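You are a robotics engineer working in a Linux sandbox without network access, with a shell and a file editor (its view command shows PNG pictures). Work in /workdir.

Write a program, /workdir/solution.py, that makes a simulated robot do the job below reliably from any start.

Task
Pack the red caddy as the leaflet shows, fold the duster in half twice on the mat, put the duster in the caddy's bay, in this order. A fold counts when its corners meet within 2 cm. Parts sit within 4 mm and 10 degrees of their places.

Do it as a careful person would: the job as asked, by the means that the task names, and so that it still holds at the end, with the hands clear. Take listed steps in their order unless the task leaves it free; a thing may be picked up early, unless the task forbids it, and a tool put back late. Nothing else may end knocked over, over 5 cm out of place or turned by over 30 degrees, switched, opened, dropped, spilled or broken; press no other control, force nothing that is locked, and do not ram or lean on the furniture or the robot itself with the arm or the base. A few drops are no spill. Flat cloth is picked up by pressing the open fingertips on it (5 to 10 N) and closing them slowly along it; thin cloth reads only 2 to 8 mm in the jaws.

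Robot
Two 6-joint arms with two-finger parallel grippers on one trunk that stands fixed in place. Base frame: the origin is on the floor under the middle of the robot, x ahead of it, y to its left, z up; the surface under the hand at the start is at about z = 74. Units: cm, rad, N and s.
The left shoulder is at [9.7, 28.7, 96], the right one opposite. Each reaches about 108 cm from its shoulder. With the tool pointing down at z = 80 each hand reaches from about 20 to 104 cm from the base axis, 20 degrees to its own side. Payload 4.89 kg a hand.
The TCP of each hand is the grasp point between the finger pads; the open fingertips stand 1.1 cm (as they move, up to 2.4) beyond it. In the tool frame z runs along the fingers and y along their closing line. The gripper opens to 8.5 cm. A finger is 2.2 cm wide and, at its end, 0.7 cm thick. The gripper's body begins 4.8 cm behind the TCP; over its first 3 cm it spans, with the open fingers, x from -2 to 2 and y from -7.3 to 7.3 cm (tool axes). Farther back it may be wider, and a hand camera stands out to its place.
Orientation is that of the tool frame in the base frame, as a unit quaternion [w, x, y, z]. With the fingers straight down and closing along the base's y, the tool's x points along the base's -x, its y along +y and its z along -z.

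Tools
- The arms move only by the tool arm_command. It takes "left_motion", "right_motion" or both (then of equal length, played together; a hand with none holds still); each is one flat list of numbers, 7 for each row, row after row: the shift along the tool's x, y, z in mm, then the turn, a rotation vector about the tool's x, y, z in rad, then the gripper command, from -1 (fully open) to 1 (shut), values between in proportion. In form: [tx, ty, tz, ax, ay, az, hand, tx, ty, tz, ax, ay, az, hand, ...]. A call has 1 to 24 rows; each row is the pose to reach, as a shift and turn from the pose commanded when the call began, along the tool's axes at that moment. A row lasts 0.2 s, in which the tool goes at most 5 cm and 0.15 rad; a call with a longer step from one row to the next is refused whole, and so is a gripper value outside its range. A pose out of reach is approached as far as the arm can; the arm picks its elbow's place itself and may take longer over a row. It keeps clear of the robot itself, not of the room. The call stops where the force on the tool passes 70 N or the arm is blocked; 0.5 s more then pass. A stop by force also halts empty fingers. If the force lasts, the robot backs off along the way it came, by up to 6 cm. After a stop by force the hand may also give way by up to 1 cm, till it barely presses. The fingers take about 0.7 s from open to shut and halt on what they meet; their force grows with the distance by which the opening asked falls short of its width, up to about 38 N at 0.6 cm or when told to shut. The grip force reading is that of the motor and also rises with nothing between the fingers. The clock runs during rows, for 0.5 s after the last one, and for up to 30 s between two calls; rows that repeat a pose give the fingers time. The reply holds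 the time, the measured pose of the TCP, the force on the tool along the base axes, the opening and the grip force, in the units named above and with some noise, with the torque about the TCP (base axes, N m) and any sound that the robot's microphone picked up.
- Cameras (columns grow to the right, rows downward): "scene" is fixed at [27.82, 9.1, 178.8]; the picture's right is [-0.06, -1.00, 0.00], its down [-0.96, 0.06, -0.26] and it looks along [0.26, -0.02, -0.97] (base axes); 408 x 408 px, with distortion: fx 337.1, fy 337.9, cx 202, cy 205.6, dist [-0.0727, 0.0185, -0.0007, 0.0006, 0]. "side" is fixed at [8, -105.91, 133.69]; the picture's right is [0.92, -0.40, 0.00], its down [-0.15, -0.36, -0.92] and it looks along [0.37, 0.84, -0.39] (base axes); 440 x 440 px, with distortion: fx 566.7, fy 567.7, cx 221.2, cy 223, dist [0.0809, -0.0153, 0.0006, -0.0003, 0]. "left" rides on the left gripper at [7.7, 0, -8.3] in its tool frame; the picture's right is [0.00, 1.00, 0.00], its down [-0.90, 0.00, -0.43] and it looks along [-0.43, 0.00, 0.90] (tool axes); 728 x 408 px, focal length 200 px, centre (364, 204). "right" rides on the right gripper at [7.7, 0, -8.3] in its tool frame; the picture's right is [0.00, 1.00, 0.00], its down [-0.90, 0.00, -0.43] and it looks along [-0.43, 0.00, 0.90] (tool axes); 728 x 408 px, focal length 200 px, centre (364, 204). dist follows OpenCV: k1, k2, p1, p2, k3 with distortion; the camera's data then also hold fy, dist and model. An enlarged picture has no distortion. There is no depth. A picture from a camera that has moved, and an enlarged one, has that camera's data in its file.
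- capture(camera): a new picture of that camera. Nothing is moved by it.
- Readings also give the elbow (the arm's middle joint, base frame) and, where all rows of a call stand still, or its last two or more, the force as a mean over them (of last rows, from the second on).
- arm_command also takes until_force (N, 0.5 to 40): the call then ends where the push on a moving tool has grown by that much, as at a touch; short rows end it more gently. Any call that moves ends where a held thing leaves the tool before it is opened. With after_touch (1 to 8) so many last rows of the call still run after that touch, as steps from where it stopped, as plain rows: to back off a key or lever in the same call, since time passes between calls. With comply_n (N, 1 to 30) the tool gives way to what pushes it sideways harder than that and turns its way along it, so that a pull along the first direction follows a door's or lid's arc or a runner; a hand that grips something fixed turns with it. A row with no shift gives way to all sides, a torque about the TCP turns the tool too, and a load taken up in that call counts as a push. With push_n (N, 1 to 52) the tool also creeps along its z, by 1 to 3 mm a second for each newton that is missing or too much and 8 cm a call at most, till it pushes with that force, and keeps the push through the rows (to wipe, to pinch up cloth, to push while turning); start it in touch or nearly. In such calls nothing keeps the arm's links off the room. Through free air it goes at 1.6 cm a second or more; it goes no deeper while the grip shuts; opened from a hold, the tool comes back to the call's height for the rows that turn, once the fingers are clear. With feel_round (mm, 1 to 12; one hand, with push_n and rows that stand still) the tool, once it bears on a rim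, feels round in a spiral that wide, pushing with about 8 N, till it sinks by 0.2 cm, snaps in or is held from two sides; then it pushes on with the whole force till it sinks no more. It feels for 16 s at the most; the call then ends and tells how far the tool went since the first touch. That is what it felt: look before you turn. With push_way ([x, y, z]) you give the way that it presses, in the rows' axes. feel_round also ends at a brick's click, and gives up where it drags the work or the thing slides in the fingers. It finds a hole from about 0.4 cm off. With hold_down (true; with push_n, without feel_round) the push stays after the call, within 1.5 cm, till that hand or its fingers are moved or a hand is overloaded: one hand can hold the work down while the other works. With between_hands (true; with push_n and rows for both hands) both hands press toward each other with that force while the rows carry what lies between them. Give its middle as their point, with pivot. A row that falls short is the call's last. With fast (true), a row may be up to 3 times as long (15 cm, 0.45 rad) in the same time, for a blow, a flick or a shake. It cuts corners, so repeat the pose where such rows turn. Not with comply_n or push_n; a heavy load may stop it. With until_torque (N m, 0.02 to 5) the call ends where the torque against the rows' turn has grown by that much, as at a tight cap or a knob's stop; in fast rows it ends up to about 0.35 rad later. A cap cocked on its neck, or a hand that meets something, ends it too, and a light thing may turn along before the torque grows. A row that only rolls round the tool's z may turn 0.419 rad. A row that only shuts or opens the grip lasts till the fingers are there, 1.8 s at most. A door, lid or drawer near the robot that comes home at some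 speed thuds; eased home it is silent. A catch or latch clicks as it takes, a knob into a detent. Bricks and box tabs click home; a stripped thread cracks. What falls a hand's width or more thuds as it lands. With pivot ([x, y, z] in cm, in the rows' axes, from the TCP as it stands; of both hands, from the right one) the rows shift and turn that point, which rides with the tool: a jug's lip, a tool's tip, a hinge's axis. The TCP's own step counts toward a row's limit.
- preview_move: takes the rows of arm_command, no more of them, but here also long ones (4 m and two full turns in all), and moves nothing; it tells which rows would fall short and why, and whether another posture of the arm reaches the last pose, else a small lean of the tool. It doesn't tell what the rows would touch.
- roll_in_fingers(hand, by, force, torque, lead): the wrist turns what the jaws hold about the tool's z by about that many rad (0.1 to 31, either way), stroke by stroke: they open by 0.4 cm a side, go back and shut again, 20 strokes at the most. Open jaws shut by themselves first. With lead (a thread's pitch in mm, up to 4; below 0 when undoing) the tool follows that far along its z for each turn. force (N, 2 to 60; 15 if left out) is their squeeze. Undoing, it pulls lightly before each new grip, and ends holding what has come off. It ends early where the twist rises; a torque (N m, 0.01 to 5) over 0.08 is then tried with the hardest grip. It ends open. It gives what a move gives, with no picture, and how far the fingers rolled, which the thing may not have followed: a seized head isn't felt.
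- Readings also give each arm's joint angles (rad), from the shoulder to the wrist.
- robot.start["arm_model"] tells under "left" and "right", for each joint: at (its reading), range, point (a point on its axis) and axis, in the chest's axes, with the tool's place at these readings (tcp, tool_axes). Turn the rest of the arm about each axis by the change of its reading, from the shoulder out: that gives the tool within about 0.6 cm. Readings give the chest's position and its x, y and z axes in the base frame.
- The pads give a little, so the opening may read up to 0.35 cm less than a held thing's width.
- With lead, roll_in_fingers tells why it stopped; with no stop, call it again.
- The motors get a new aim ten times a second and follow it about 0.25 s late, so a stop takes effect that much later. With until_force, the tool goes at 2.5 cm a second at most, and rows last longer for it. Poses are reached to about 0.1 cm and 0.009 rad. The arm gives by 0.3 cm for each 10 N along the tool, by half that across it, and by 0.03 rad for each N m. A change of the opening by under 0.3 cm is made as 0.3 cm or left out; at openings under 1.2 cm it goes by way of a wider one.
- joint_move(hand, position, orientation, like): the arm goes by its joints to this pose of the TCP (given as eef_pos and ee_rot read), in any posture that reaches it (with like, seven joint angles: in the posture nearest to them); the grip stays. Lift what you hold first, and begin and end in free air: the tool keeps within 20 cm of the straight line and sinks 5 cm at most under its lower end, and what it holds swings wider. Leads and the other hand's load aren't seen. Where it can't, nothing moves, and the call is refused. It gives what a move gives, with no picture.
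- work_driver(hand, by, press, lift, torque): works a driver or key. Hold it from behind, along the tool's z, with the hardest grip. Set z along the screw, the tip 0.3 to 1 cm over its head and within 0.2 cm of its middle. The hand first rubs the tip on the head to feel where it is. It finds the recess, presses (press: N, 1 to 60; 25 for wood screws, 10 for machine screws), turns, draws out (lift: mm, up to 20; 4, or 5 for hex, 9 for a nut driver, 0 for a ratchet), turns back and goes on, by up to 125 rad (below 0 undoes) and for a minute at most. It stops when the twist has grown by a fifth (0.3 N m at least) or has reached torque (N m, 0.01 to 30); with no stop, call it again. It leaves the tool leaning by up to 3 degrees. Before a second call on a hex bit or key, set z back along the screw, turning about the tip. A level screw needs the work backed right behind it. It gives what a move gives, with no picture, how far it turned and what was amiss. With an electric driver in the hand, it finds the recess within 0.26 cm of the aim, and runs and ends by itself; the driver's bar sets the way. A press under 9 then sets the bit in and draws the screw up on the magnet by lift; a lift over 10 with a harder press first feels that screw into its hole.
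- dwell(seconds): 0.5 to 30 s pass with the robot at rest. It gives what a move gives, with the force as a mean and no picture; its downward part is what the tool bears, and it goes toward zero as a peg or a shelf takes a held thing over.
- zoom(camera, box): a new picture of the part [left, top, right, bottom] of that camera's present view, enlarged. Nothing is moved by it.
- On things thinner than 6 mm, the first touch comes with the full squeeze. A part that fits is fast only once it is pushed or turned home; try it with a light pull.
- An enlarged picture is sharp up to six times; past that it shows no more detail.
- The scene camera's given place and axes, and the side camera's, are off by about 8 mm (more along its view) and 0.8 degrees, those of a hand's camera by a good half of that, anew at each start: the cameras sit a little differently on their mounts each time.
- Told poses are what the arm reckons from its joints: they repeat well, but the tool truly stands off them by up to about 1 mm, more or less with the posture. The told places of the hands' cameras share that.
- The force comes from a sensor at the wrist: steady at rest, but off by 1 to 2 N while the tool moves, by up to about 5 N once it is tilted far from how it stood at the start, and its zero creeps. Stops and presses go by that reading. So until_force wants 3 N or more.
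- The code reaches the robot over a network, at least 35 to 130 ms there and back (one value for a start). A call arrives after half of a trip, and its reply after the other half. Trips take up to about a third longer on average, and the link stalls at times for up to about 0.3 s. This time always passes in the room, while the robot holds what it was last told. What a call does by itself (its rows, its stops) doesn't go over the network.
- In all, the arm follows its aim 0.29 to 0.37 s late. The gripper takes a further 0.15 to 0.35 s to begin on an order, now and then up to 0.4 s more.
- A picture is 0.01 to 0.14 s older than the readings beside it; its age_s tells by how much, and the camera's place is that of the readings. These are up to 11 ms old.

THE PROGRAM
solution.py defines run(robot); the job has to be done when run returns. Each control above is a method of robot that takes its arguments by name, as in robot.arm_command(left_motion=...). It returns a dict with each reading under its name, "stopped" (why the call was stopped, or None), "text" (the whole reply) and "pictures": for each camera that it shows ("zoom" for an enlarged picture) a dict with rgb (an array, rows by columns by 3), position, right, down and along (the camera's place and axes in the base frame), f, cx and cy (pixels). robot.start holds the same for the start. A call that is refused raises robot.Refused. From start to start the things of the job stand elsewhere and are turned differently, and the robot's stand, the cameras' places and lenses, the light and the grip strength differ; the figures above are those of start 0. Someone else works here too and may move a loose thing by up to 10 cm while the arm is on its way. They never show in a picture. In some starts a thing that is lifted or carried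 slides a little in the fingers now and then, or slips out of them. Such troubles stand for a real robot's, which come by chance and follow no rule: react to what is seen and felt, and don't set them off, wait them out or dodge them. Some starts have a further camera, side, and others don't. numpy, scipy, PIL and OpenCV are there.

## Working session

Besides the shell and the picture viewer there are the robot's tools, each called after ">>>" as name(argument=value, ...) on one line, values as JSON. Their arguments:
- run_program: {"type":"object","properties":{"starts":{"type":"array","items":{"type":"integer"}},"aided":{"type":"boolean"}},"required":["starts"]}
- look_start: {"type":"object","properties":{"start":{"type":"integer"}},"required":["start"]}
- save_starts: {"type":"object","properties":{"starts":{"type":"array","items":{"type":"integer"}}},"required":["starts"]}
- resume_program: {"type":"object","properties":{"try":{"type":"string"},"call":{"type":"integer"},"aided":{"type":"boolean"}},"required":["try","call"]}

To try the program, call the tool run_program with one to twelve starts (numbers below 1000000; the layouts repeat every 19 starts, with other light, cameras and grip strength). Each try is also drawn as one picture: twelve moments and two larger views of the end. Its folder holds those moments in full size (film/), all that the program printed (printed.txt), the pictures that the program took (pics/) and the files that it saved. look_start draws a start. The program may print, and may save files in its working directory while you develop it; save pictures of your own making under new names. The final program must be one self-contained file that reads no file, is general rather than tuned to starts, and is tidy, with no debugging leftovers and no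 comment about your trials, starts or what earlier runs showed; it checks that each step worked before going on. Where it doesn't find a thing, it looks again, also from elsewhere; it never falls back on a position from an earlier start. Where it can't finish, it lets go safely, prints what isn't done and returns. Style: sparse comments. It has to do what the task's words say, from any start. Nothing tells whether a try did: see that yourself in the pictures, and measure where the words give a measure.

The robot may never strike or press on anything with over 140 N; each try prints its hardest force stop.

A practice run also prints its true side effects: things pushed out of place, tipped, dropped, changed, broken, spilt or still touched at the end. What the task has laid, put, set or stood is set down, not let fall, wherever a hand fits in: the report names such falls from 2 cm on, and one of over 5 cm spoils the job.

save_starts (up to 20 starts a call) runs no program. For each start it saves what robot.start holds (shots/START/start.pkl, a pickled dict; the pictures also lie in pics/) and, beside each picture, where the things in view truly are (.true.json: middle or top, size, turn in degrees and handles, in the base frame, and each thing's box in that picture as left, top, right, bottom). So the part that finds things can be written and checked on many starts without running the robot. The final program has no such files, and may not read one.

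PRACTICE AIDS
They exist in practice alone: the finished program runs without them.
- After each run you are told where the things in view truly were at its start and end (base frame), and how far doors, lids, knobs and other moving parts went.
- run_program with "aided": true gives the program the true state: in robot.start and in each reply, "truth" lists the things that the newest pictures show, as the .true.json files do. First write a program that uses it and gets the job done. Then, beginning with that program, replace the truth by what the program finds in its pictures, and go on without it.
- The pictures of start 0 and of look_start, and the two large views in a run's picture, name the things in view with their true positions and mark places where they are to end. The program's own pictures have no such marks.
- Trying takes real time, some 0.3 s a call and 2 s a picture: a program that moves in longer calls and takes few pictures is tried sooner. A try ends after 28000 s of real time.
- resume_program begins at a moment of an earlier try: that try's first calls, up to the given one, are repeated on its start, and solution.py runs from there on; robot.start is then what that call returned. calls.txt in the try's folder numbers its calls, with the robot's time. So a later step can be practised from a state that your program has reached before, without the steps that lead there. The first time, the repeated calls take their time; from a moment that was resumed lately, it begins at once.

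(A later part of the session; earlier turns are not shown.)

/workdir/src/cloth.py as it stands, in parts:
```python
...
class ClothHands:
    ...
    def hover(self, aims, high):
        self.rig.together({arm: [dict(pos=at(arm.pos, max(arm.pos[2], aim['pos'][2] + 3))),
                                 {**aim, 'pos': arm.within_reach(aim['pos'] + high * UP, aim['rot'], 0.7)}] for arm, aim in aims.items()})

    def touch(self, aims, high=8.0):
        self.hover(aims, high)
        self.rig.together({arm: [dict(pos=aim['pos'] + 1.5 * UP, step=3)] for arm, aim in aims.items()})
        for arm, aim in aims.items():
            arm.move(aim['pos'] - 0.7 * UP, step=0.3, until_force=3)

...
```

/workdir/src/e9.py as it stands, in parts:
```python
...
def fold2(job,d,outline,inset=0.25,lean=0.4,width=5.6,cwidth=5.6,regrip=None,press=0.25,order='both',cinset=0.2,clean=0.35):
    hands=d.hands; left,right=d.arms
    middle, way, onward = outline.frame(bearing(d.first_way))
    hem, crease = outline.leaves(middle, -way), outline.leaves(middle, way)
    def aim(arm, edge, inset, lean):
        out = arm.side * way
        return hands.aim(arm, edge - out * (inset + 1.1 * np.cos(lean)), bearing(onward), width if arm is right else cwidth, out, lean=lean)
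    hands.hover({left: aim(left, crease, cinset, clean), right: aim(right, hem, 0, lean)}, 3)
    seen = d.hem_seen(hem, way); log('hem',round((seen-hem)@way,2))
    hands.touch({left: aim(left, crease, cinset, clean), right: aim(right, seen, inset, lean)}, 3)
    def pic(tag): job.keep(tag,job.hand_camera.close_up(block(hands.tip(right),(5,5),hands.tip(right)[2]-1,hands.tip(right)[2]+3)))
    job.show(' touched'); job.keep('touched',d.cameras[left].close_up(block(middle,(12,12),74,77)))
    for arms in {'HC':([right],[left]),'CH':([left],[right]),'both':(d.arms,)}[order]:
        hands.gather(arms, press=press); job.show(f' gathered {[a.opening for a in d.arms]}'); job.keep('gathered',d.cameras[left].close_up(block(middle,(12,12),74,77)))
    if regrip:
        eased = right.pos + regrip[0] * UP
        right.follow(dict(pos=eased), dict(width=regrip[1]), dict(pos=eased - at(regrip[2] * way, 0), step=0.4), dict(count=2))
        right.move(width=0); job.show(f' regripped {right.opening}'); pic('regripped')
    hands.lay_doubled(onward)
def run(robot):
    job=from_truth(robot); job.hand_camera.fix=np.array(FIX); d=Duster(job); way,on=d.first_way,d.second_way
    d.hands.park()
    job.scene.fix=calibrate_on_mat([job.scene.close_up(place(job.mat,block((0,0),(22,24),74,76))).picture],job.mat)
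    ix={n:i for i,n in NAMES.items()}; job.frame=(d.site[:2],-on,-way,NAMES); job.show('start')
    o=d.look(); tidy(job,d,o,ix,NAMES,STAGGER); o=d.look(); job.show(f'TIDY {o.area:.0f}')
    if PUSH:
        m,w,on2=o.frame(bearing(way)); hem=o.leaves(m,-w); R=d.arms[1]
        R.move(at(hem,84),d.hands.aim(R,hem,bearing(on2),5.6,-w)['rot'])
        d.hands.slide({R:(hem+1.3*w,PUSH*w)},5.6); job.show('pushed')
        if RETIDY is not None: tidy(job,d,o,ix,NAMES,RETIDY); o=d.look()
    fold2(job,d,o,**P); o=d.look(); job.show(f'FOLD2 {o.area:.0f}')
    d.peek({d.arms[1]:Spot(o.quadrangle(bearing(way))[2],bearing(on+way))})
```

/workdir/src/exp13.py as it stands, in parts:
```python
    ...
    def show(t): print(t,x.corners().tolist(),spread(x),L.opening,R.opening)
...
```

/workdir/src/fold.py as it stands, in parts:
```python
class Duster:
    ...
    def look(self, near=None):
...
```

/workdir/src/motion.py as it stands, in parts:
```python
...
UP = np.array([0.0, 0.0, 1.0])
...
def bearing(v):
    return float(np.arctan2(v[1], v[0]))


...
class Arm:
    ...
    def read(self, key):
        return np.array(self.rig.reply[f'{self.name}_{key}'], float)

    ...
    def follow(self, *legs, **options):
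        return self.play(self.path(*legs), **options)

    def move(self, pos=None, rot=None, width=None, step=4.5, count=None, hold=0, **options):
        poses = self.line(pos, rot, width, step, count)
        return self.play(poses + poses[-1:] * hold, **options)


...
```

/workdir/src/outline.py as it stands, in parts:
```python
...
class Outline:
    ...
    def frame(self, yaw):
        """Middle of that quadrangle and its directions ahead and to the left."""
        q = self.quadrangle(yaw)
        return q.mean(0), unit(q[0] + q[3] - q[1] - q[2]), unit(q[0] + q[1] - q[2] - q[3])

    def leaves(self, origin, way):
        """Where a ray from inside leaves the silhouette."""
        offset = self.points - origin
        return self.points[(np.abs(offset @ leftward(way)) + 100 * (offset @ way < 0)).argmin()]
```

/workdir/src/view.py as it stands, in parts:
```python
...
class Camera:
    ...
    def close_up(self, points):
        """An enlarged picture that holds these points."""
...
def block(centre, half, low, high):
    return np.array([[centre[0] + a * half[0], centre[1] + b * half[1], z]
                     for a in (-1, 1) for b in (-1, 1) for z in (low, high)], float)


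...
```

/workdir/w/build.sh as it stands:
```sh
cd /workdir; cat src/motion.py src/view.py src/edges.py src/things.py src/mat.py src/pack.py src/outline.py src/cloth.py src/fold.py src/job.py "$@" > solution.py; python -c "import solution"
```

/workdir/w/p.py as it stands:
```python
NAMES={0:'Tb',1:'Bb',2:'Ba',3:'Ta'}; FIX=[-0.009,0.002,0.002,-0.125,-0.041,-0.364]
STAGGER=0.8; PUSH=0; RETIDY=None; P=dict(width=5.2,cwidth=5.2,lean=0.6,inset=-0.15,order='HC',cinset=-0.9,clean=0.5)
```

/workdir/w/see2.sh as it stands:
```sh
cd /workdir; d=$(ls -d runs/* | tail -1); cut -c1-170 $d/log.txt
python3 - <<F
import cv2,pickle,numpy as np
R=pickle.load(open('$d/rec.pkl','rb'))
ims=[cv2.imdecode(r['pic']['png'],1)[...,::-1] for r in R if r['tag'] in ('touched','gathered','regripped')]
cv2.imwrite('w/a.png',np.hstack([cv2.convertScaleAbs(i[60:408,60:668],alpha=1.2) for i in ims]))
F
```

View /workdir/w/a.png

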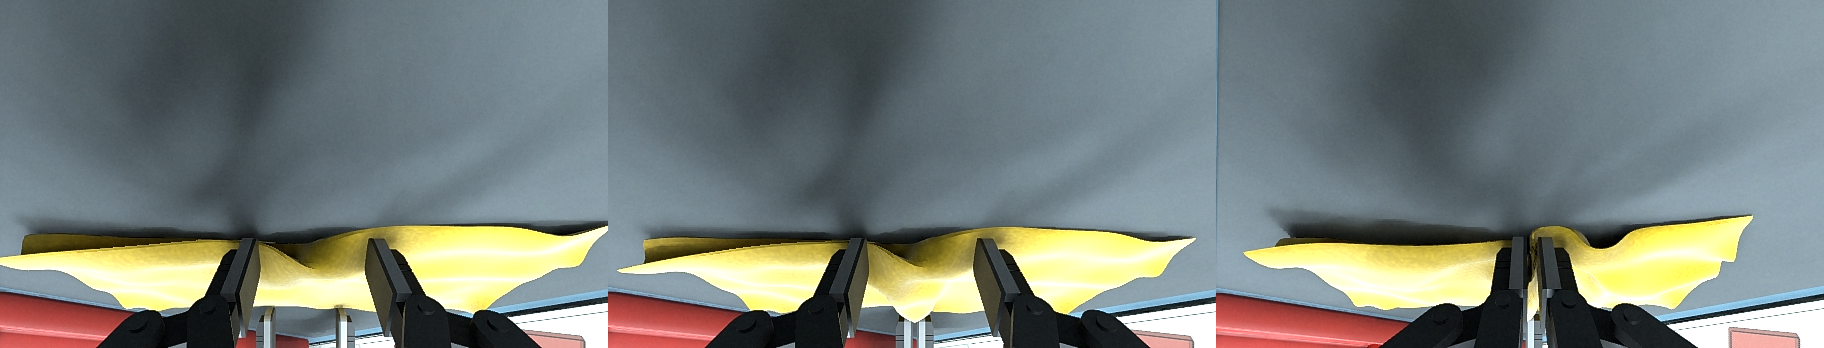

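```bash
cd /workdir && python3 - <<'E'
s=open('src/e9.py').read()
s=s.replace("    if PUSH:\n","""    m,w,on2=o.frame(bearing(way)); L,R=d.arms; hands=d.hands
    def creasepic(tag):
        hands.hover({L:hands.aim(L,o.leaves(m,w)+1.0*w,bearing(on2),8.0,w,lean=0.5)},3); L.move(hold=1)
        job.keep(tag,d.cameras[L].close_up(block(o.leaves(m,w),(11,11),74,77)))
    if IRON:
        creasepic('touched')
        for s in (-10.3,-3.5,3.5,10.3):
            hands.touch({L:hands.aim(L,o.leaves(m+s*on2,w)-IRON*w,bearing(on2),3.0,w)},3); L.follow(dict(pos=L.pos-0.3*UP),dict(count=3))
        L.move(L.pos+3*UP); job.show('ironed'); creasepic('touched'); o=d.look()
    if PUSH:
""").replace("job.show(' touched'); job.keep('touched',","job.show(' touched'); job.keep('x',").replace("job.keep('gathered',d.cameras[left].close_up(block(middle,(12,12),74,77)))","\n    pic('gathered')")
open('src/e9.py','w').write(s)
E
sed -i "2s/.*/STAGGER=-0.2; IRON=1.0; PUSH=1.8; RETIDY=None; P=dict(width=5.2,cwidth=5.2,lean=0.6,inset=-0.15,order='HC',cinset=-0.7,clean=0.5)/" w/p.py; sh w/build.sh src/dbg.py src/e9.py w/p.py
```

```text
(no output)
```

>>> resume_program(try="047_start13", call=279, aided=true)

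```text
start 13: the program ran to its end; ended at 645 s after 76 calls; force stops 0; side effects: none; picture: runs/053_start13/film.png
truly, at the start (base frame, cm): breakdown caddy middle [76.5, -38.5, 75.3], turned -90.0 degrees; chain lube can middle [86.0, -18.5, 79.4], turned -90.0 degrees; brake fluid bottle middle [86.0, 3.5, 78.4], turned -90.0 degrees; bulb carton middle [86.0, -7.5, 77.3], turned -90.0 degrees; patch tin middle [75.5, -7.5, 75.7], turned -90.0 degrees; fuse carton middle [65.5, -18.5, 75.6], turned -90.0 degrees; tape roll middle [75.5, 3.5, 75.4], turned -90.0 degrees; spark plug carton middle [75.5, -18.5, 75.6], turned -90.0 degrees; box spanner middle [65.5, -2.5, 75.5], turned -90.0 degrees; duster middle [92.3, 24.4, 76.0], its own corners [[85.7, 31.3, 75.3], [90.9, 24.9, 74.2], [88.4, 19.4, 77.6], [97.4, 33.9, 74.1]], 29% lying open; mat top [75.5, -7.5, 74.5], turned -90.0 degrees; caddy's bay top [67.9, -38.5, 74.3], turned -90.0 degrees; rubber mat middle [75.5, -7.5, 74.2], turned -90.0 degrees
truly, at the end (base frame, cm): breakdown caddy middle [76.5, -38.5, 75.3], turned -90.0 degrees; chain lube can middle [91.2, -32.3, 80.3], turned -90.0 degrees; brake fluid bottle middle [91.2, -38.5, 79.3], turned -90.0 degrees; bulb carton middle [91.0, -44.7, 78.2], turned -90.0 degrees; patch tin middle [85.0, -32.4, 76.6], turned -90.0 degrees; fuse carton middle [85.0, -38.7, 76.5], turned -90.0 degrees; tape roll middle [85.2, -44.7, 76.3], turned -90.0 degrees; spark plug carton middle [79.5, -33.8, 76.5], turned -90.0 degrees; box spanner middle [79.6, -43.3, 76.4], turned -90.0 degrees; duster middle [76.8, -10.1, 75.9], its own corners [[83.3, -15.6, 74.6], [88.3, -3.6, 74.6], [69.1, -21.9, 75.5], [80.9, -11.0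, 75.5]], 28% lying open; mat top [75.5, -7.5, 74.5], turned -90.0 degrees; caddy's bay top [67.9, -38.5, 74.3], turned -90.0 degrees; rubber mat middle [75.5, -7.5, 74.2], turned -90.0 degrees; leaflet middle [106.7, -14.8, 87.3], turned -89.0 degrees
```

```bash
cd /workdir && sh w/see2.sh
```

```text
start t518 Ba(-14.1,6.4,0.9) Bb(13.3,7.6,0.1) Ta(-11.6,5.8,0.5) Tb(15.2,4.0,0.7) [2.6, 4.1]
 slid t535 Ba(-14.2,6.4,0.2) Bb(13.3,7.6,0.1) Ta(-13.8,6.7,0.1) Tb(12.9,8.9,0.6) [0.5, 1.4]
 slid t546 Ba(-14.2,6.4,0.6) Bb(13.3,7.6,0.1) Ta(-13.9,6.6,3.3) Tb(12.7,8.6,0.7) [1.3, 2.7]
TIDY 376 t552 Ba(-14.2,6.4,0.3) Bb(13.3,7.6,0.1) Ta(-17.1,6.2,0.1) Tb(8.3,12.2,0.3) [2.9, 6.7]
ironed t581 Ba(-14.2,6.4,0.1) Bb(13.3,7.5,0.1) Ta(-17.3,5.5,0.1) Tb(8.5,12.3,0.3) [3.2, 6.8]
pushed t599 Ba(-13.8,6.6,0.1) Bb(13.3,7.5,0.1) Ta(-16.5,5.7,0.1) Tb(8.3,12.4,0.4) [2.8, 7.0]
hem 1.9
 touched t608 Ba(-13.8,6.6,0.1) Bb(13.3,7.5,0.1) Ta(-16.5,5.7,0.1) Tb(8.3,12.4,0.4) [2.8, 7.0]
 gathered [5.24, 0.37] t613 Ba(-13.9,6.5,0.2) Bb(13.2,7.6,0.1) Ta(-14.8,7.4,0.1) Tb(5.5,13.6,0.3) [1.3, 9.8]
 gathered [0.0, 0.37] t625 Ba(-14.0,6.4,0.2) Bb(13.1,7.6,0.1) Ta(-14.9,7.3,0.1) Tb(5.4,13.6,0.3) [1.3, 9.8]
   hang t630 Ba(-12.6,7.9,0.1) Bb(13.1,7.6,0.1) Ta(10.0,9.4,5.7) Tb(6.3,12.4,5.2) [4.8, 6.7]
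   laid [0.0, 0.27] t634 Ba(-13.4,7.0,0.9) Bb(13.1,7.6,0.1) Ta(2.5,7.5,1.2) Tb(1.1,12.5,0.1) [5.3, 10.6]
FOLD2 208 t641 Ba(-13.4,6.9,1.0) Bb(13.1,7.6,0.1) Ta(2.6,7.6,1.0) Tb(1.1,12.5,0.1) [5.3, 10.5]
```

View /workdir/w/a.png

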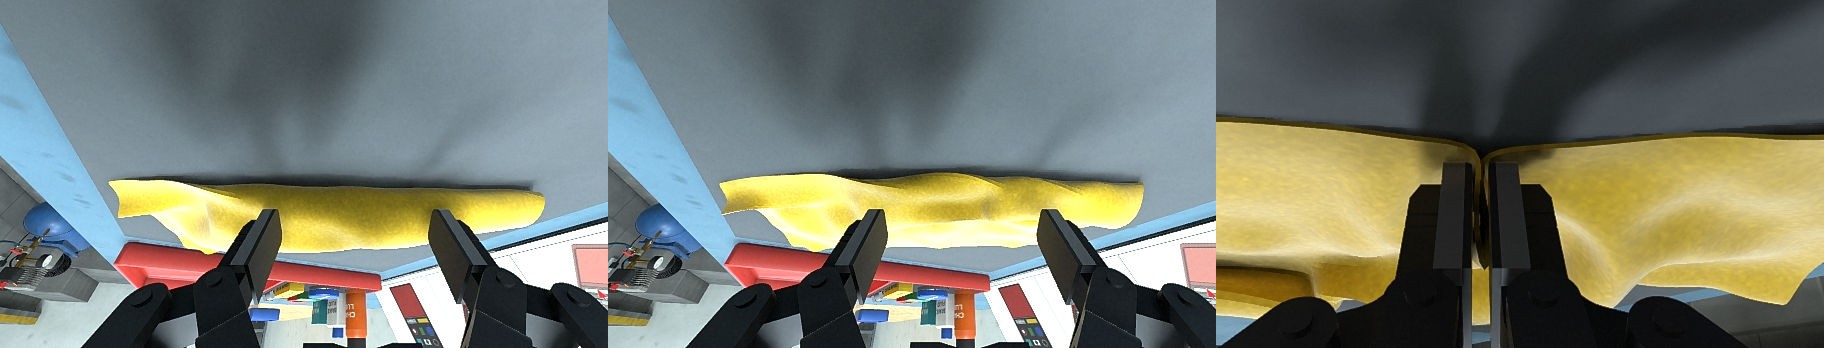

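```bash
cd /workdir; cat w/build.sh; wc -l src/*.py; cat src/cloth.py src/fold.py
```

```text
cd /workdir; cat src/motion.py src/view.py src/edges.py src/things.py src/mat.py src/pack.py src/outline.py src/cloth.py src/fold.py src/job.py "$@" > solution.py; python -c "import solution"
   212 src/cloth.py
   331 src/cloth_old.py
    58 src/dbg.py
    16 src/e1.py
    25 src/e2.py
    21 src/e3.py
    14 src/e4.py
    19 src/e5.py
    25 src/e6.py
    15 src/e7.py
    62 src/e8.py
    51 src/e9.py
   106 src/edges.py
    29 src/exp1.py
    27 src/exp10.py
    29 src/exp11.py
    48 src/exp12.py
    17 src/exp13.py
    83 src/exp14.py
    51 src/exp2.py
    24 src/exp3.py
    38 src/exp4.py
    42 src/exp5.py
    27 src/exp6.py
    30 src/exp7.py
    61 src/exp8.py
    53 src/exp9.py
   100 src/explib.py
    32 src/explib2.py
    33 src/explib3.py
    20 src/explib4.py
    38 src/explib5.py
   208 src/fold.py
    68 src/job.py
    84 src/mat.py
   220 src/motion.py
    98 src/outline.py
   381 src/pack.py
    14 src/pack0.py
   171 src/things.py
   153 src/things_old.py
   117 src/view.py
  3251 total


# Ways to pinch a tip: turn of the closing line from the tip's bisector, opening, and how far inside.
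ALONG, ACROSS, WIDE, BROAD = (0.0, 3.2, 1.1), (np.pi / 2, 3.4, 1.1), (0.0, 5.5, 2.2), (np.pi / 2, 5.5, 2.8)
AT_TIP, AT_HEAP = (ALONG, ACROSS, WIDE, BROAD), (WIDE, BROAD, (0.0, 6.0, 4.2), (np.pi / 2, 6.0, 4.2))
EMPTY = 0.125


class ClothHands:
    """Pinching, sliding and laying cloth."""

    def __init__(self, job):
        self.job, self.rig = job, job.rig
        self.arms = self.rig.left, self.rig.right
        nearer = np.clip(local(job.mat, (55, job.mat[1])), (-1.8, -3.3), (1.8, 3.3))
        self.site = np.r_[place(job.mat, nearer), job.mat[2]]

    def park(self, arms=None):
        legs = {}
        for arm in arms or self.arms:
            spot = np.array([min(self.site[0] - 8, 58), self.site[1] + arm.side * 40, 99])
            level = tool_down(arm.radial(spot) - np.clip(arm.roll(arm.pos, arm.rot), -1.6, 1.6))
            high = arm.within_reach(at(arm.pos, max(arm.pos[2], 90)), arm.rot)
            legs[arm] = [dict(pos=high), dict(pos=high + (spot - high) * [0.2, 0.6, 0.6]), dict(pos=spot, rot=level)]
        self.rig.together({arm: leg for arm, leg in legs.items() if norm(leg[-1]['pos'] - arm.pos) > 1} or legs)

    def level(self, point):
        if outside(local(self.job.caddy, point), CADDY_SIZE) < 0:
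            return TABLE + BAY_FLOOR
        return CLOTH_LEVEL if outside(local(self.job.mat, point), MAT_SIZE) < 1 else TABLE

    @staticmethod
    def tip(arm):
        return arm.pos + arm.rot[:, 2] * tip_length(0)

    @staticmethod
    def holding(arms):
        return all(arm.opening > EMPTY for arm in arms)

    def aim(self, arm, point, closing, width, away=None, swing=0.0, lean=0.0):
        """Pose that sets both open fingertips round the point; camera and wrist go toward `away` if the wrist allows."""
        def cost(rot):
            roll = arm.roll(at(point, 77), rot)
            toward = 0 if away is None else rot[:2, 0] @ unit(away)
            return 10 * max(0, abs(roll) - 2.7, abs(roll - swing) - 2.6) + 0.2 * abs(roll) - toward

        upright = min((tool_down(closing + side * np.pi / 2) for side in (1, -1)), key=cost)
        axis = upright[:, 1] * (np.sign(np.cross(UP, at(away, 0)) @ upright[:, 1]) if lean else 1)
        for more in sorted(np.arange(-0.6, 0.61, 0.05), key=abs):
            rot = turn(axis * (lean + more)) @ upright
            pos = at(point, self.level(point) + 1.1 * abs(rot[2, 0])) - rot[:, 2] * tip_length(width)
            if min(arm.slack(pos + height * UP, rot) for height in (0, 3)) > 0.7:
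                return dict(pos=pos, rot=rot, width=width)
        return None

    def hover(self, aims, high):
        self.rig.together({arm: [dict(pos=at(arm.pos, max(arm.pos[2], aim['pos'][2] + 3))),
                                 {**aim, 'pos': arm.within_reach(aim['pos'] + high * UP, aim['rot'], 0.7)}] for arm, aim in aims.items()})

    def touch(self, aims, high=8.0):
        self.hover(aims, high)
        self.rig.together({arm: [dict(pos=aim['pos'] + 1.5 * UP, step=3)] for arm, aim in aims.items()})
        for arm, aim in aims.items():
            arm.move(aim['pos'] - 0.7 * UP, step=0.3, until_force=3)

    def gather(self, arms, press=0.3, count=6, shift=(0, 0)):
        """Presses the open fingertips down and shuts them along the cloth."""
        legs = {}
        for arm in arms:
            pressed = arm.pos - press * UP
            shut = pressed - arm.rot[:, 2] * (tip_length(0) - tip_length(arm.width)) + at(shift, 0)
            legs[arm] = [dict(pos=pressed), dict(pos=shut, width=0, count=count)]
        self.rig.together(legs)

    def release(self, arms, width=3.0):
        self.rig.together({arm: [dict(width=width), dict(pos=arm.pos - 4 * arm.rot[:, 2], step=1.5),
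                                 dict(pos=arm.within_reach(arm.pos - 4 * arm.rot[:, 2] + 4 * UP, arm.rot))] for arm in arms})

    def pinch(self, arm, spot, ways, away=None, swing=0.0):
        for angle, width, inset in ways:
            point = spot.point + inset * flat(spot.inward)
            aim = self.aim(arm, point, spot.inward + angle, width, away, swing)
            if aim is None:
                continue
            self.touch({arm: aim}, 3.5 if norm(self.tip(arm)[:2] - point) < 4 else 9)
            self.gather([arm], count=2)
            arm.move(arm.pos + 2.5 * UP, step=1.3)
            log(f'   pinch {arm.name} {angle:.1f} {width} {inset} w {arm.opening} {self.job.rel(arm)}')  #DBG
            if self.holding([arm]):
                return True
        return False

    def pinch_two(self, spots):
        """Pinches two spots, one with each hand; gives the hands' axes at the pinch, or None."""
        def cost(arms):
            apart = sum(arm.side * spot.point for arm, spot in zip(arms, spots))
            facing = bearing(apart) - np.pi / 2
            poses = {arm: (at(spot.point, 77), tool_down(facing - arm.side * np.pi / 2)) for arm, spot in zip(arms, spots)}
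            return (abs(wrap(facing - self.site[2] / 2)) + 0.2 * max(0, 4 - self.rig.clearance(*(poses[arm] for arm in self.arms)))
                    + 0.2 * sum(max(0, 1 - arm.slack(*pose)) for arm, pose in poses.items()))

        first, second = min((self.arms, self.arms[::-1]), key=cost)
        apart = first.side * (spots[0].point - spots[1].point)
        swing = wrap(self.site[2] - bearing(apart) + np.pi / 2)
        if not self.pinch(first, spots[0], AT_TIP, first.side * apart, swing):
            return None
        upright, lean = {first: first.rot}, np.clip((26 - norm(apart)) / 20, 0, 0.75)
        if lean > 0.05:
            first.move(**first.leaning(self.tip(first), turn(np.cross(UP, at(first.side * unit(apart), 0)) * lean) @ first.rot))
        if not self.pinch(second, spots[1], AT_TIP, second.side * apart, swing):
            first.move(first.pos - 1.8 * UP, step=1)
            return self.release([first])
        upright[second] = second.rot
        return {arm: turn(UP * (bearing(rot[:, 1]) - np.pi / 2)) @ tool_down(0) for arm, rot in upright.items()}

    def lay_by_two(self, spots, centre):
        """Hangs the cloth taut between both hands, shakes it out and draws it onto the mat; gives the place of the held edge."""
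        upright = self.pinch_two(spots)
        if not upright:
            return None
        left, right = (self.tip(arm)[:2] for arm in self.arms)
        middle, gap, facing = (left + right) / 2, max(norm(left - right), 21), bearing(left - right) - np.pi / 2
        way = -1 if (centre - middle) @ flat(facing) > 0 else 1
        swing, top = wrap(self.site[2] - facing), DUSTER_SIDE + 2

        def stage(xy, height, gap, share=1.0, **pace):
            side = heading(facing + swing * share + np.pi / 2) * gap / 2
            return {arm: dict(**arm.leaning(at(xy, CLOTH_LEVEL + height) + arm.side * side, turn(UP * swing * share) @ upright[arm]), **pace)
                    for arm in self.arms}

        def go(stages, **options):
            return self.rig.together({arm: [s[arm] for s in stages] for arm in self.arms}, **options)

        def along(distance):
            return place(self.site, [way * distance, np.interp(distance, (-12, 4), (3, 0))])

        lifted, start = middle + 0.7 * (centre - middle), along(-16)
        stages = [stage(lifted, share * top, gap, 0, step=3) for share in (0.7, 1)]
        stages += [stage(lifted + (start - lifted) * t, top, gap, t) for t in np.linspace(0, 1, 2 + int(abs(swing) / 0.3))[1:]]
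        go(stages + stages[-1:] * 2)
        go([stage(start, top, 33.5, step=0.4)], until_force=3)
        gap = norm(self.tip(self.arms[0]) - self.tip(self.arms[1])) - 0.8
        log(f'   taut {gap:.1f} way {way} {[a.opening for a in self.arms]}')  #DBG
        diagonal = gap > 29
        go([stage(start, top, gap)])
        if self.holding(self.arms):
            go([stage(along(s - 16), top + 2, gap, step=14) for s in (-3, -3, 7, 7, -3, -3, 7, 7, 0, 0, 0, 0, 0)], fast=True)
        if not self.holding(self.arms):
            log('   LOST')  #DBG
            empty, other = sorted(self.arms, key=lambda arm: arm.opening)
            self.park([empty])
            return self.draw_out(other, self.tip(other)) if self.holding([other]) else None
        landing = ((-12, 17, 3), (4, 5, 3), (9, 2.5, 2), (8.5, 0.7, 1)) if diagonal else ((-13, top - 4, 2.5), (7, 7, 3), (12.5, 2.5, 2), (12, 0.7, 1))
        go([stage(along(distance), height, gap, step=step) for distance, height, step in landing])
        self.release(self.arms)
        return along(landing[-1][0])

    def arm_for(self, point):
        return max(self.arms, key=lambda arm: min(2, arm.slack(at(point, 78), tool_down(0))) + 0.02 * arm.side * (local(self.site, point)[1] + 10))

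    def lay_by_one(self, spot, ways, centre):
        arm = self.arm_for(spot.point)
        return self.draw_out(arm, centre) if self.pinch(arm, spot, ways) else None

    def draw_out(self, arm, centre):
        """Hangs the cloth from one hand and draws it out across the mat; gives the place of the held end."""
        start, end = place(self.site, [10 * arm.side, 22]), place(self.site, [-9 * arm.side, -13])
        way, rot = unit(end - start), tool_down(bearing(arm.rot[:, 1]) - np.pi / 2)
        swing = np.clip(arm.roll(at(start, 110), rot), -2.2, 2.2) - arm.roll(at(start, 110), rot)
        arm.follow(dict(**arm.leaning(at(centre, 100), rot), step=3), *(
            dict(**arm.leaning(at(xy, CLOTH_LEVEL + height), turn(-UP * swing) @ rot), step=step, count=count) for xy, height, step, count in
            ((start, 39, 4, 1), (start, 39, 4, 3), (start + 7 * way, 32, 2.5, 1), (end - 8 * way, 7, 3, 1), (end + way, 3, 2, 1), (end, 0.8, 1, 1))))
        self.release([arm])
        return end

    def lay_doubled(self, way, swing=0.0, drop=11.3, run=5.0):
        """Lifts the ridge that both hands hold until its two halves hang, and draws them out flat behind it."""
        tips, rots = {arm: self.tip(arm)[:2] for arm in self.arms}, {arm: arm.rot for arm in self.arms}
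        middle, over = sum(tips.values()) / 2, np.cross(UP, at(way, 0))

        def go(*stages):
            legs = {arm: [] for arm in self.arms}
            for (xy, height, share, tilt, step), arm in product(stages, self.arms):
                spin = turn(UP * swing * share)
                tip = at(xy, CLOTH_LEVEL + height) + spin @ at(tips[arm] - middle, 0)
                legs[arm].append(dict(**arm.leaning(tip, turn(over * tilt) @ spin @ rots[arm], 1.0), step=step))
            self.rig.together(legs)

        end = self.site[:2] + (drop / 2 - 1) * way
        start = end - (drop + run) * way
        go((middle, drop + 5, 0, 0, 1.5), *((middle + (start - middle) * t, drop + 5, t, 0, 2.5) for t in (0.5, 1, 1, 1)))
        self.job.show('   hang')  #DBG
        go((start, drop + 1.5, 1, 0, 1.5), ((start + end) / 2, drop / 2 + 1.2, 1, 0.3, 1.5), (end, 1.6, 1, 0.7, 1.5))
        held = self.holding(self.arms)
        self.job.show(f'   laid {[a.opening for a in self.arms]}')  #DBG
        self.release(self.arms, 2.4)
        return held

    def slide(self, strokes, width=0.0):
        """Presses fingertips on the top layer and slides it; strokes holds a point and a shift for each arm."""
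        aims = {}
        for arm, (point, shift) in strokes.items():
            farther = max((point, point + shift), key=lambda p: norm(p - arm.shoulder[:2]))
            options = (self.aim(arm, farther, bearing(arm.rot[:, 1]) + angle, width, arm.rot[:2, 0]) for angle in (0, 0.6, -0.6, 1.2, -1.2))
            aim = next(filter(None, options), None)
            if aim:
                aims[arm] = {**aim, 'pos': aim['pos'] + at(point - farther, 0)}
        if aims:
            self.touch(aims, 4)
            pressed = {arm: arm.pos - 0.12 * UP for arm in aims}
            self.rig.together({arm: [dict(pos=pos), dict(pos=pos + at(strokes[arm][1], 0), step=0.5), dict(count=3),
                                     dict(pos=pos + at(strokes[arm][1], 3.5), step=1.2)] for arm, pos in pressed.items()})


class Duster:
    """Spreads the duster, folds it twice and puts it away."""

    def __init__(self, job):
        self.job, self.rig, self.hands = job, job.rig, ClothHands(job)
        self.site, self.arms = self.hands.site, self.hands.arms
        self.cameras = {self.rig.left: Camera(self.rig, 'left', self.rig.left), self.rig.right: job.hand_camera}
        self.held = None
        self.first_way = flat(0.75 * np.pi)
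        self.second_way = leftward(self.first_way)

    def silhouette(self, view):
        blobs = cv2.findContours(yellow(view.rgb), cv2.RETR_EXTERNAL, cv2.CHAIN_APPROX_NONE)[0]
        outlines = [Outline(view.on_level(blob[:, 0], CLOTH_LEVEL + 0.2)[:, :2]) for blob in blobs
                    if cv2.contourArea(blob) > 150 and in_picture(view, blob[:, 0], 1).all()]
        return max((outline for outline in outlines if 70 < outline.area < 950 and norm(outline.centre - self.site[:2]) < 62),
                   key=lambda outline: outline.area, default=None)

    def look(self, near=None):
        self.hands.park()
        scene = self.job.scene
        outline = self.silhouette(scene.close_up(block(self.site if near is None else near, (24, 24), TABLE, TABLE)))
        for view in () if outline else self.job.sightings():
            rough = self.silhouette(view)
            if rough:
                self.hands.park()
                return self.silhouette(scene.close_up(block(rough.centre, (24, 24), TABLE, TABLE))) or rough
        if not outline:
            raise Failed('the duster was not found')
        return outline

    def edge_middles(self, outline):
        """Middles of the left and right edge, measured from the corners that trailed; None unless the duster lies open."""
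        if outline.area < 660 or self.held is None:
            return None
        q = outline.quadrangle(self.site[2])
        sides = ((0, 1), (3, 2)) if local(self.site, self.held)[0] < 0 else ((1, 0), (2, 3))
        tips, middles = [], []
        for (corner, other), (beside, _) in zip(sides, sides[::-1]):
            along, out = unit(q[other] - q[corner]), unit(q[corner] - q[beside])
            k = int((outline.points @ (out - along)).argmax())
            tips.append(outline.point(k))
            middles.append(outline.leaves(tips[-1] + (DUSTER_SIDE / 2 - 0.2) * along - 6 * out, out))
            log(f'   corner gap {norm(tips[-1] - q[corner]):.1f} angle {outline.corner(k)[0]:.2f} square {along @ out:.2f} off {abs((middles[-1] - q[corner]) @ leftward(along)):.1f}')  #DBG
            if (norm(tips[-1] - q[corner]) > 1.4 or abs(outline.corner(k)[0] - np.pi / 2) > 0.4 or abs(along @ out) > 0.2
                    or abs((middles[-1] - q[corner]) @ leftward(along)) > 0.7):
                return None
        log(f'   widths {norm(tips[0] - tips[1]):.1f} {norm(middles[0] - middles[1]):.1f}')  #DBG
        return middles if min(norm(tips[0] - tips[1]), norm(middles[0] - middles[1])) > DUSTER_SIDE - 1.7 else None

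    def best_edge(self, outline):
        """The two cleanest corners that lie an edge apart."""
        def flaw(k):
            was_held = self.held is not None and (outline.point(k) - outline.centre) @ unit(self.held - outline.centre) > 4
            return (abs(outline.corner(k)[0] - np.pi / 2) * 4 + 2 * was_held
                    + max(0, 14 - min(outline.straight(k, 1), outline.straight(k, -1))) / 5)

        flaws = {k: flaw(k) for k in outline.tips()}
        pairs = [(flaws[a] + flaws[b] + abs(norm(outline.point(a) - outline.point(b)) - DUSTER_SIDE) / 2, a, b)
                 for a, b in product(flaws, flaws) if a < b and norm(outline.point(a) - outline.point(b)) > 18]
        return [outline.spot(k) for k in min(pairs)[1:]] if pairs else None

    def open_further(self, outline, stuck):
        """One step from a heap by way of a kite and a triangle to a square."""
        hands, ends = self.hands, sorted(outline.ends(), key=lambda k: outline.corner(k)[0])
        first, second = (outline.point(k) for k in ends)
        heights = np.abs((outline.points - first) @ leftward(unit(second - first)))
        apex = int(heights.argmax())
        legs = [norm(outline.point(apex) - end) for end in (first, second)]
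        edge = self.best_edge(outline) if outline.area > 470 else None
        if outside(local(self.job.mat, outline.centre), MAT_SIZE) > -4:
            log('  fetch')  #DBG
            nearest = outline.point(outline.nearest(self.site[:2]))
            return hands.lay_by_one(Spot(nearest, bearing(outline.centre - nearest)), AT_HEAP, outline.centre)
        if edge and not stuck:
            log('  edge')  #DBG
            return hands.lay_by_two(edge, outline.centre)
        if norm(first - second) > 31.2 and heights[apex] > 15 and min(legs) > 21.5 and not stuck:
            log('  triangle')  #DBG
            return self.open_triangle(outline.spot(apex, 6), first)
        if norm(first - second) > 31.2 and not stuck:
            log('  kite')  #DBG
            return hands.lay_by_two([outline.spot(k) for k in ends], outline.centre)
        log('  single')  #DBG
        end = ends[0] if self.held is None else max(ends, key=lambda k: norm(outline.point(k) - self.held))
        return hands.lay_by_one(outline.spot(end), AT_TIP, outline.centre)

    def open_triangle(self, apex, end):
        """Slides the upper of the two corners at the apex out beyond the lower one, and takes it with one end."""
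        out = -flat(apex.inward)
        self.hands.slide({self.hands.arm_for(apex.point): (apex.point - 5 * out, 5.5 * out)})
        outline = self.look()
        corner = int((outline.points @ out).argmax())
        self.job.show(f'   slid {(outline.point(corner) - apex.point) @ out:.1f}')  #DBG
        end = min(outline.ends(), key=lambda k: norm(outline.point(k) - end))
        return self.hands.lay_by_two([outline.spot(corner), outline.spot(end)], outline.centre)

    def spread_out(self, near=None):
        for step in range(1, 25):
            outline = self.look(near)
            self.job.show(f'round {step} area {outline.area:.0f}')  #DBG
            middles = self.edge_middles(outline)
            if middles:
                return middles
            self.held = self.open_further(outline, stuck=step % 12 == 0)
            near = outline.centre if self.held is None else None
        raise Failed('the duster could not be spread out')

    def fold_once(self, middles):
        hands, across = self.hands, unit(middles[0] - middles[1])
        swing = wrap(bearing(self.first_way) - np.pi / 2 - bearing(across))
        aims = {arm: hands.aim(arm, middle - arm.side * 1.3 * across, bearing(across) + np.pi / 2, 5.6, arm.side * across, swing)
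                for arm, middle in zip(self.arms, middles)}
        if not all(aims.values()):
            return False
        hands.touch(aims)
        hands.gather(self.arms)
        log('   ridge', [a.opening for a in self.arms])  #DBG
        if not hands.holding(self.arms):
            hands.release(self.arms)
            return False
        return hands.lay_doubled(self.first_way, swing)

    def hem_seen(self, hem, way):
        """The outermost edge near this point, as the right hand's camera sees it."""
        view = self.job.hand_camera.close_up(block(hem, (4, 4), CLOTH_LEVEL, CLOTH_LEVEL))
        self.job.keep('hem', view)  #DBG
        steps = np.arange(-3, 3, 0.05)
        points = hem + np.linspace(-1.5, 1.5, 7)[:, None, None] * leftward(way) + steps[:, None] * way
        seen = sample(yellow(view.rgb), view.project(np.insert(points, 2, CLOTH_LEVEL, axis=-1)))
        return hem + way * np.median(steps[seen.argmax(1)]) if seen.any(1).all() else None

    def fold_again(self, outline):
        hands, (left, right) = self.hands, self.arms
        middle, way, onward = outline.frame(bearing(self.first_way))
        hem, crease = outline.leaves(middle, -way), outline.leaves(middle, way)

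        def aim(arm, edge, inset, lean):
            out = arm.side * way
            return hands.aim(arm, edge - out * (inset + 1.1 * np.cos(lean)), bearing(onward), 5.6, out, lean=lean)

        # The top layer is pushed back so that the fingers gather the lower one, which lifts both alike.
        if not (aim(right, hem, 0, 0) and aim(right, hem, 0, 0.4) and aim(left, crease, 0.2, 0.35)):
            return False
        hands.touch({right: aim(right, hem, 0, 0)})
        pressed = right.pos - 0.1 * UP
        right.follow(dict(pos=pressed), dict(pos=pressed + at(2.2 * way, 0), step=0.5), dict(count=1))
        hands.hover({left: aim(left, crease, 0.2, 0.35), right: aim(right, hem, 0, 0.4)}, 3)
        seen = self.hem_seen(hem, way)
        self.job.show(f'   pushed hem {None if seen is None else round((seen - hem) @ way, 2)} clear {self.rig.clearance((left.pos, left.rot), (right.pos, right.rot)):.1f}')  #DBG
        if seen is None:
            return False
        hands.touch({left: aim(left, crease, 0.2, 0.35), right: aim(right, seen, 0.25, 0.4)}, 3)
        hands.gather(self.arms, press=0.25)
        eased = right.pos + 0.35 * UP
        right.follow(dict(pos=eased), dict(width=2.2), dict(pos=eased - at(0.6 * way, 0), step=0.4), dict(count=2))
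        right.move(width=0)
        self.job.show(f'   gripped {[a.opening for a in self.arms]}')  #DBG
        if not hands.holding(self.arms):
            hands.release(self.arms)
            return False
        return hands.lay_doubled(onward)

    def put_in_bay(self, outline, high=4.2):
        """Draws the folded duster by its second crease over the rim, low enough for it to stay flat."""
        hands, arm, caddy = self.hands, self.rig.right, self.job.caddy
        middle, way, _ = outline.frame(bearing(self.second_way))
        bay, inward = place(caddy, BAY_PLACE), flat(caddy[2] - np.pi / 2)
        swing = wrap(bearing(inward) - bearing(way))
        aim = hands.aim(arm, outline.leaves(middle, way) - 2.3 * way, bearing(way), 6.0, swing=swing)
        if aim is None:
            return False
        aim['rot'] = turn(np.cross(UP, at(way, 0)) * 0.06) @ aim['rot']
        hands.touch({arm: aim})
        hands.gather([arm], count=7, shift=-2.6 * way)
        log('   carry', arm.opening)  #DBG
        if not hands.holding([arm]):
            hands.release([arm])
            return False
        start, rot = hands.tip(arm)[:2], arm.rot
        knots = np.array([start, start + 6 * way, bay - 14 * inward, bay - 6 * inward])

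        def leg(xy, height, share=1.0):
            return dict(**arm.leaning(at(xy, CLOTH_LEVEL + height), turn(UP * swing * share) @ rot), step=1.5)

        curve = [leg([(1 - t) ** 3, 3 * t * (1 - t) ** 2, 3 * t * t * (1 - t), t ** 3] @ knots, min(high, 1.5 + 5 * t), t)
                 for t in np.linspace(0, 1, 9)[1:]]
        landing = [leg(bay + along * inward, height) for along, height in ((0, high), (3, high - 1), (4.5, 1.5), (3, 0.6))]
        arm.follow(leg(start + way, 1.5, 0), *curve, *landing)
        hands.release([arm])
        return True

    def peek(self, corners):
        """Close pictures of corners from outside, where the layers' edges show; corners holds a Spot for each arm."""
        legs = {}
        for arm, corner in corners.items():
            level = self.hands.level(corner.point)
            rots = [tool_down(corner.inward + aside) for aside in (0, 0.3, -0.3, 0.6, -0.6)]
            poses = [(arm.within_reach(at(corner.point, level + 6), rot, 1.0), rot) for rot in rots]
            pos, rot = next((pose for pose in poses if abs(arm.roll(*pose)) < 2.75), poses[-1])
            high = level + (6 if norm(arm.pos - pos) < 9 and norm(rotvec(arm.rot.T @ rot)) < 0.8 else 14)
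            legs[arm] = [dict(pos=arm.within_reach(at(arm.pos, max(arm.pos[2], high)), arm.rot, 0.7)),
                         dict(pos=arm.within_reach(at(pos, high), rot, 1.0), rot=rot, width=FULL_OPEN), dict(pos=pos), dict(count=1)]
        self.rig.together(legs)
        return [self.cameras[arm].close_up(block(corner.point + 1.5 * flat(corner.inward), (4.5, 4.5), CLOTH_LEVEL, CLOTH_LEVEL + 0.5))
                for arm, corner in corners.items()]
```

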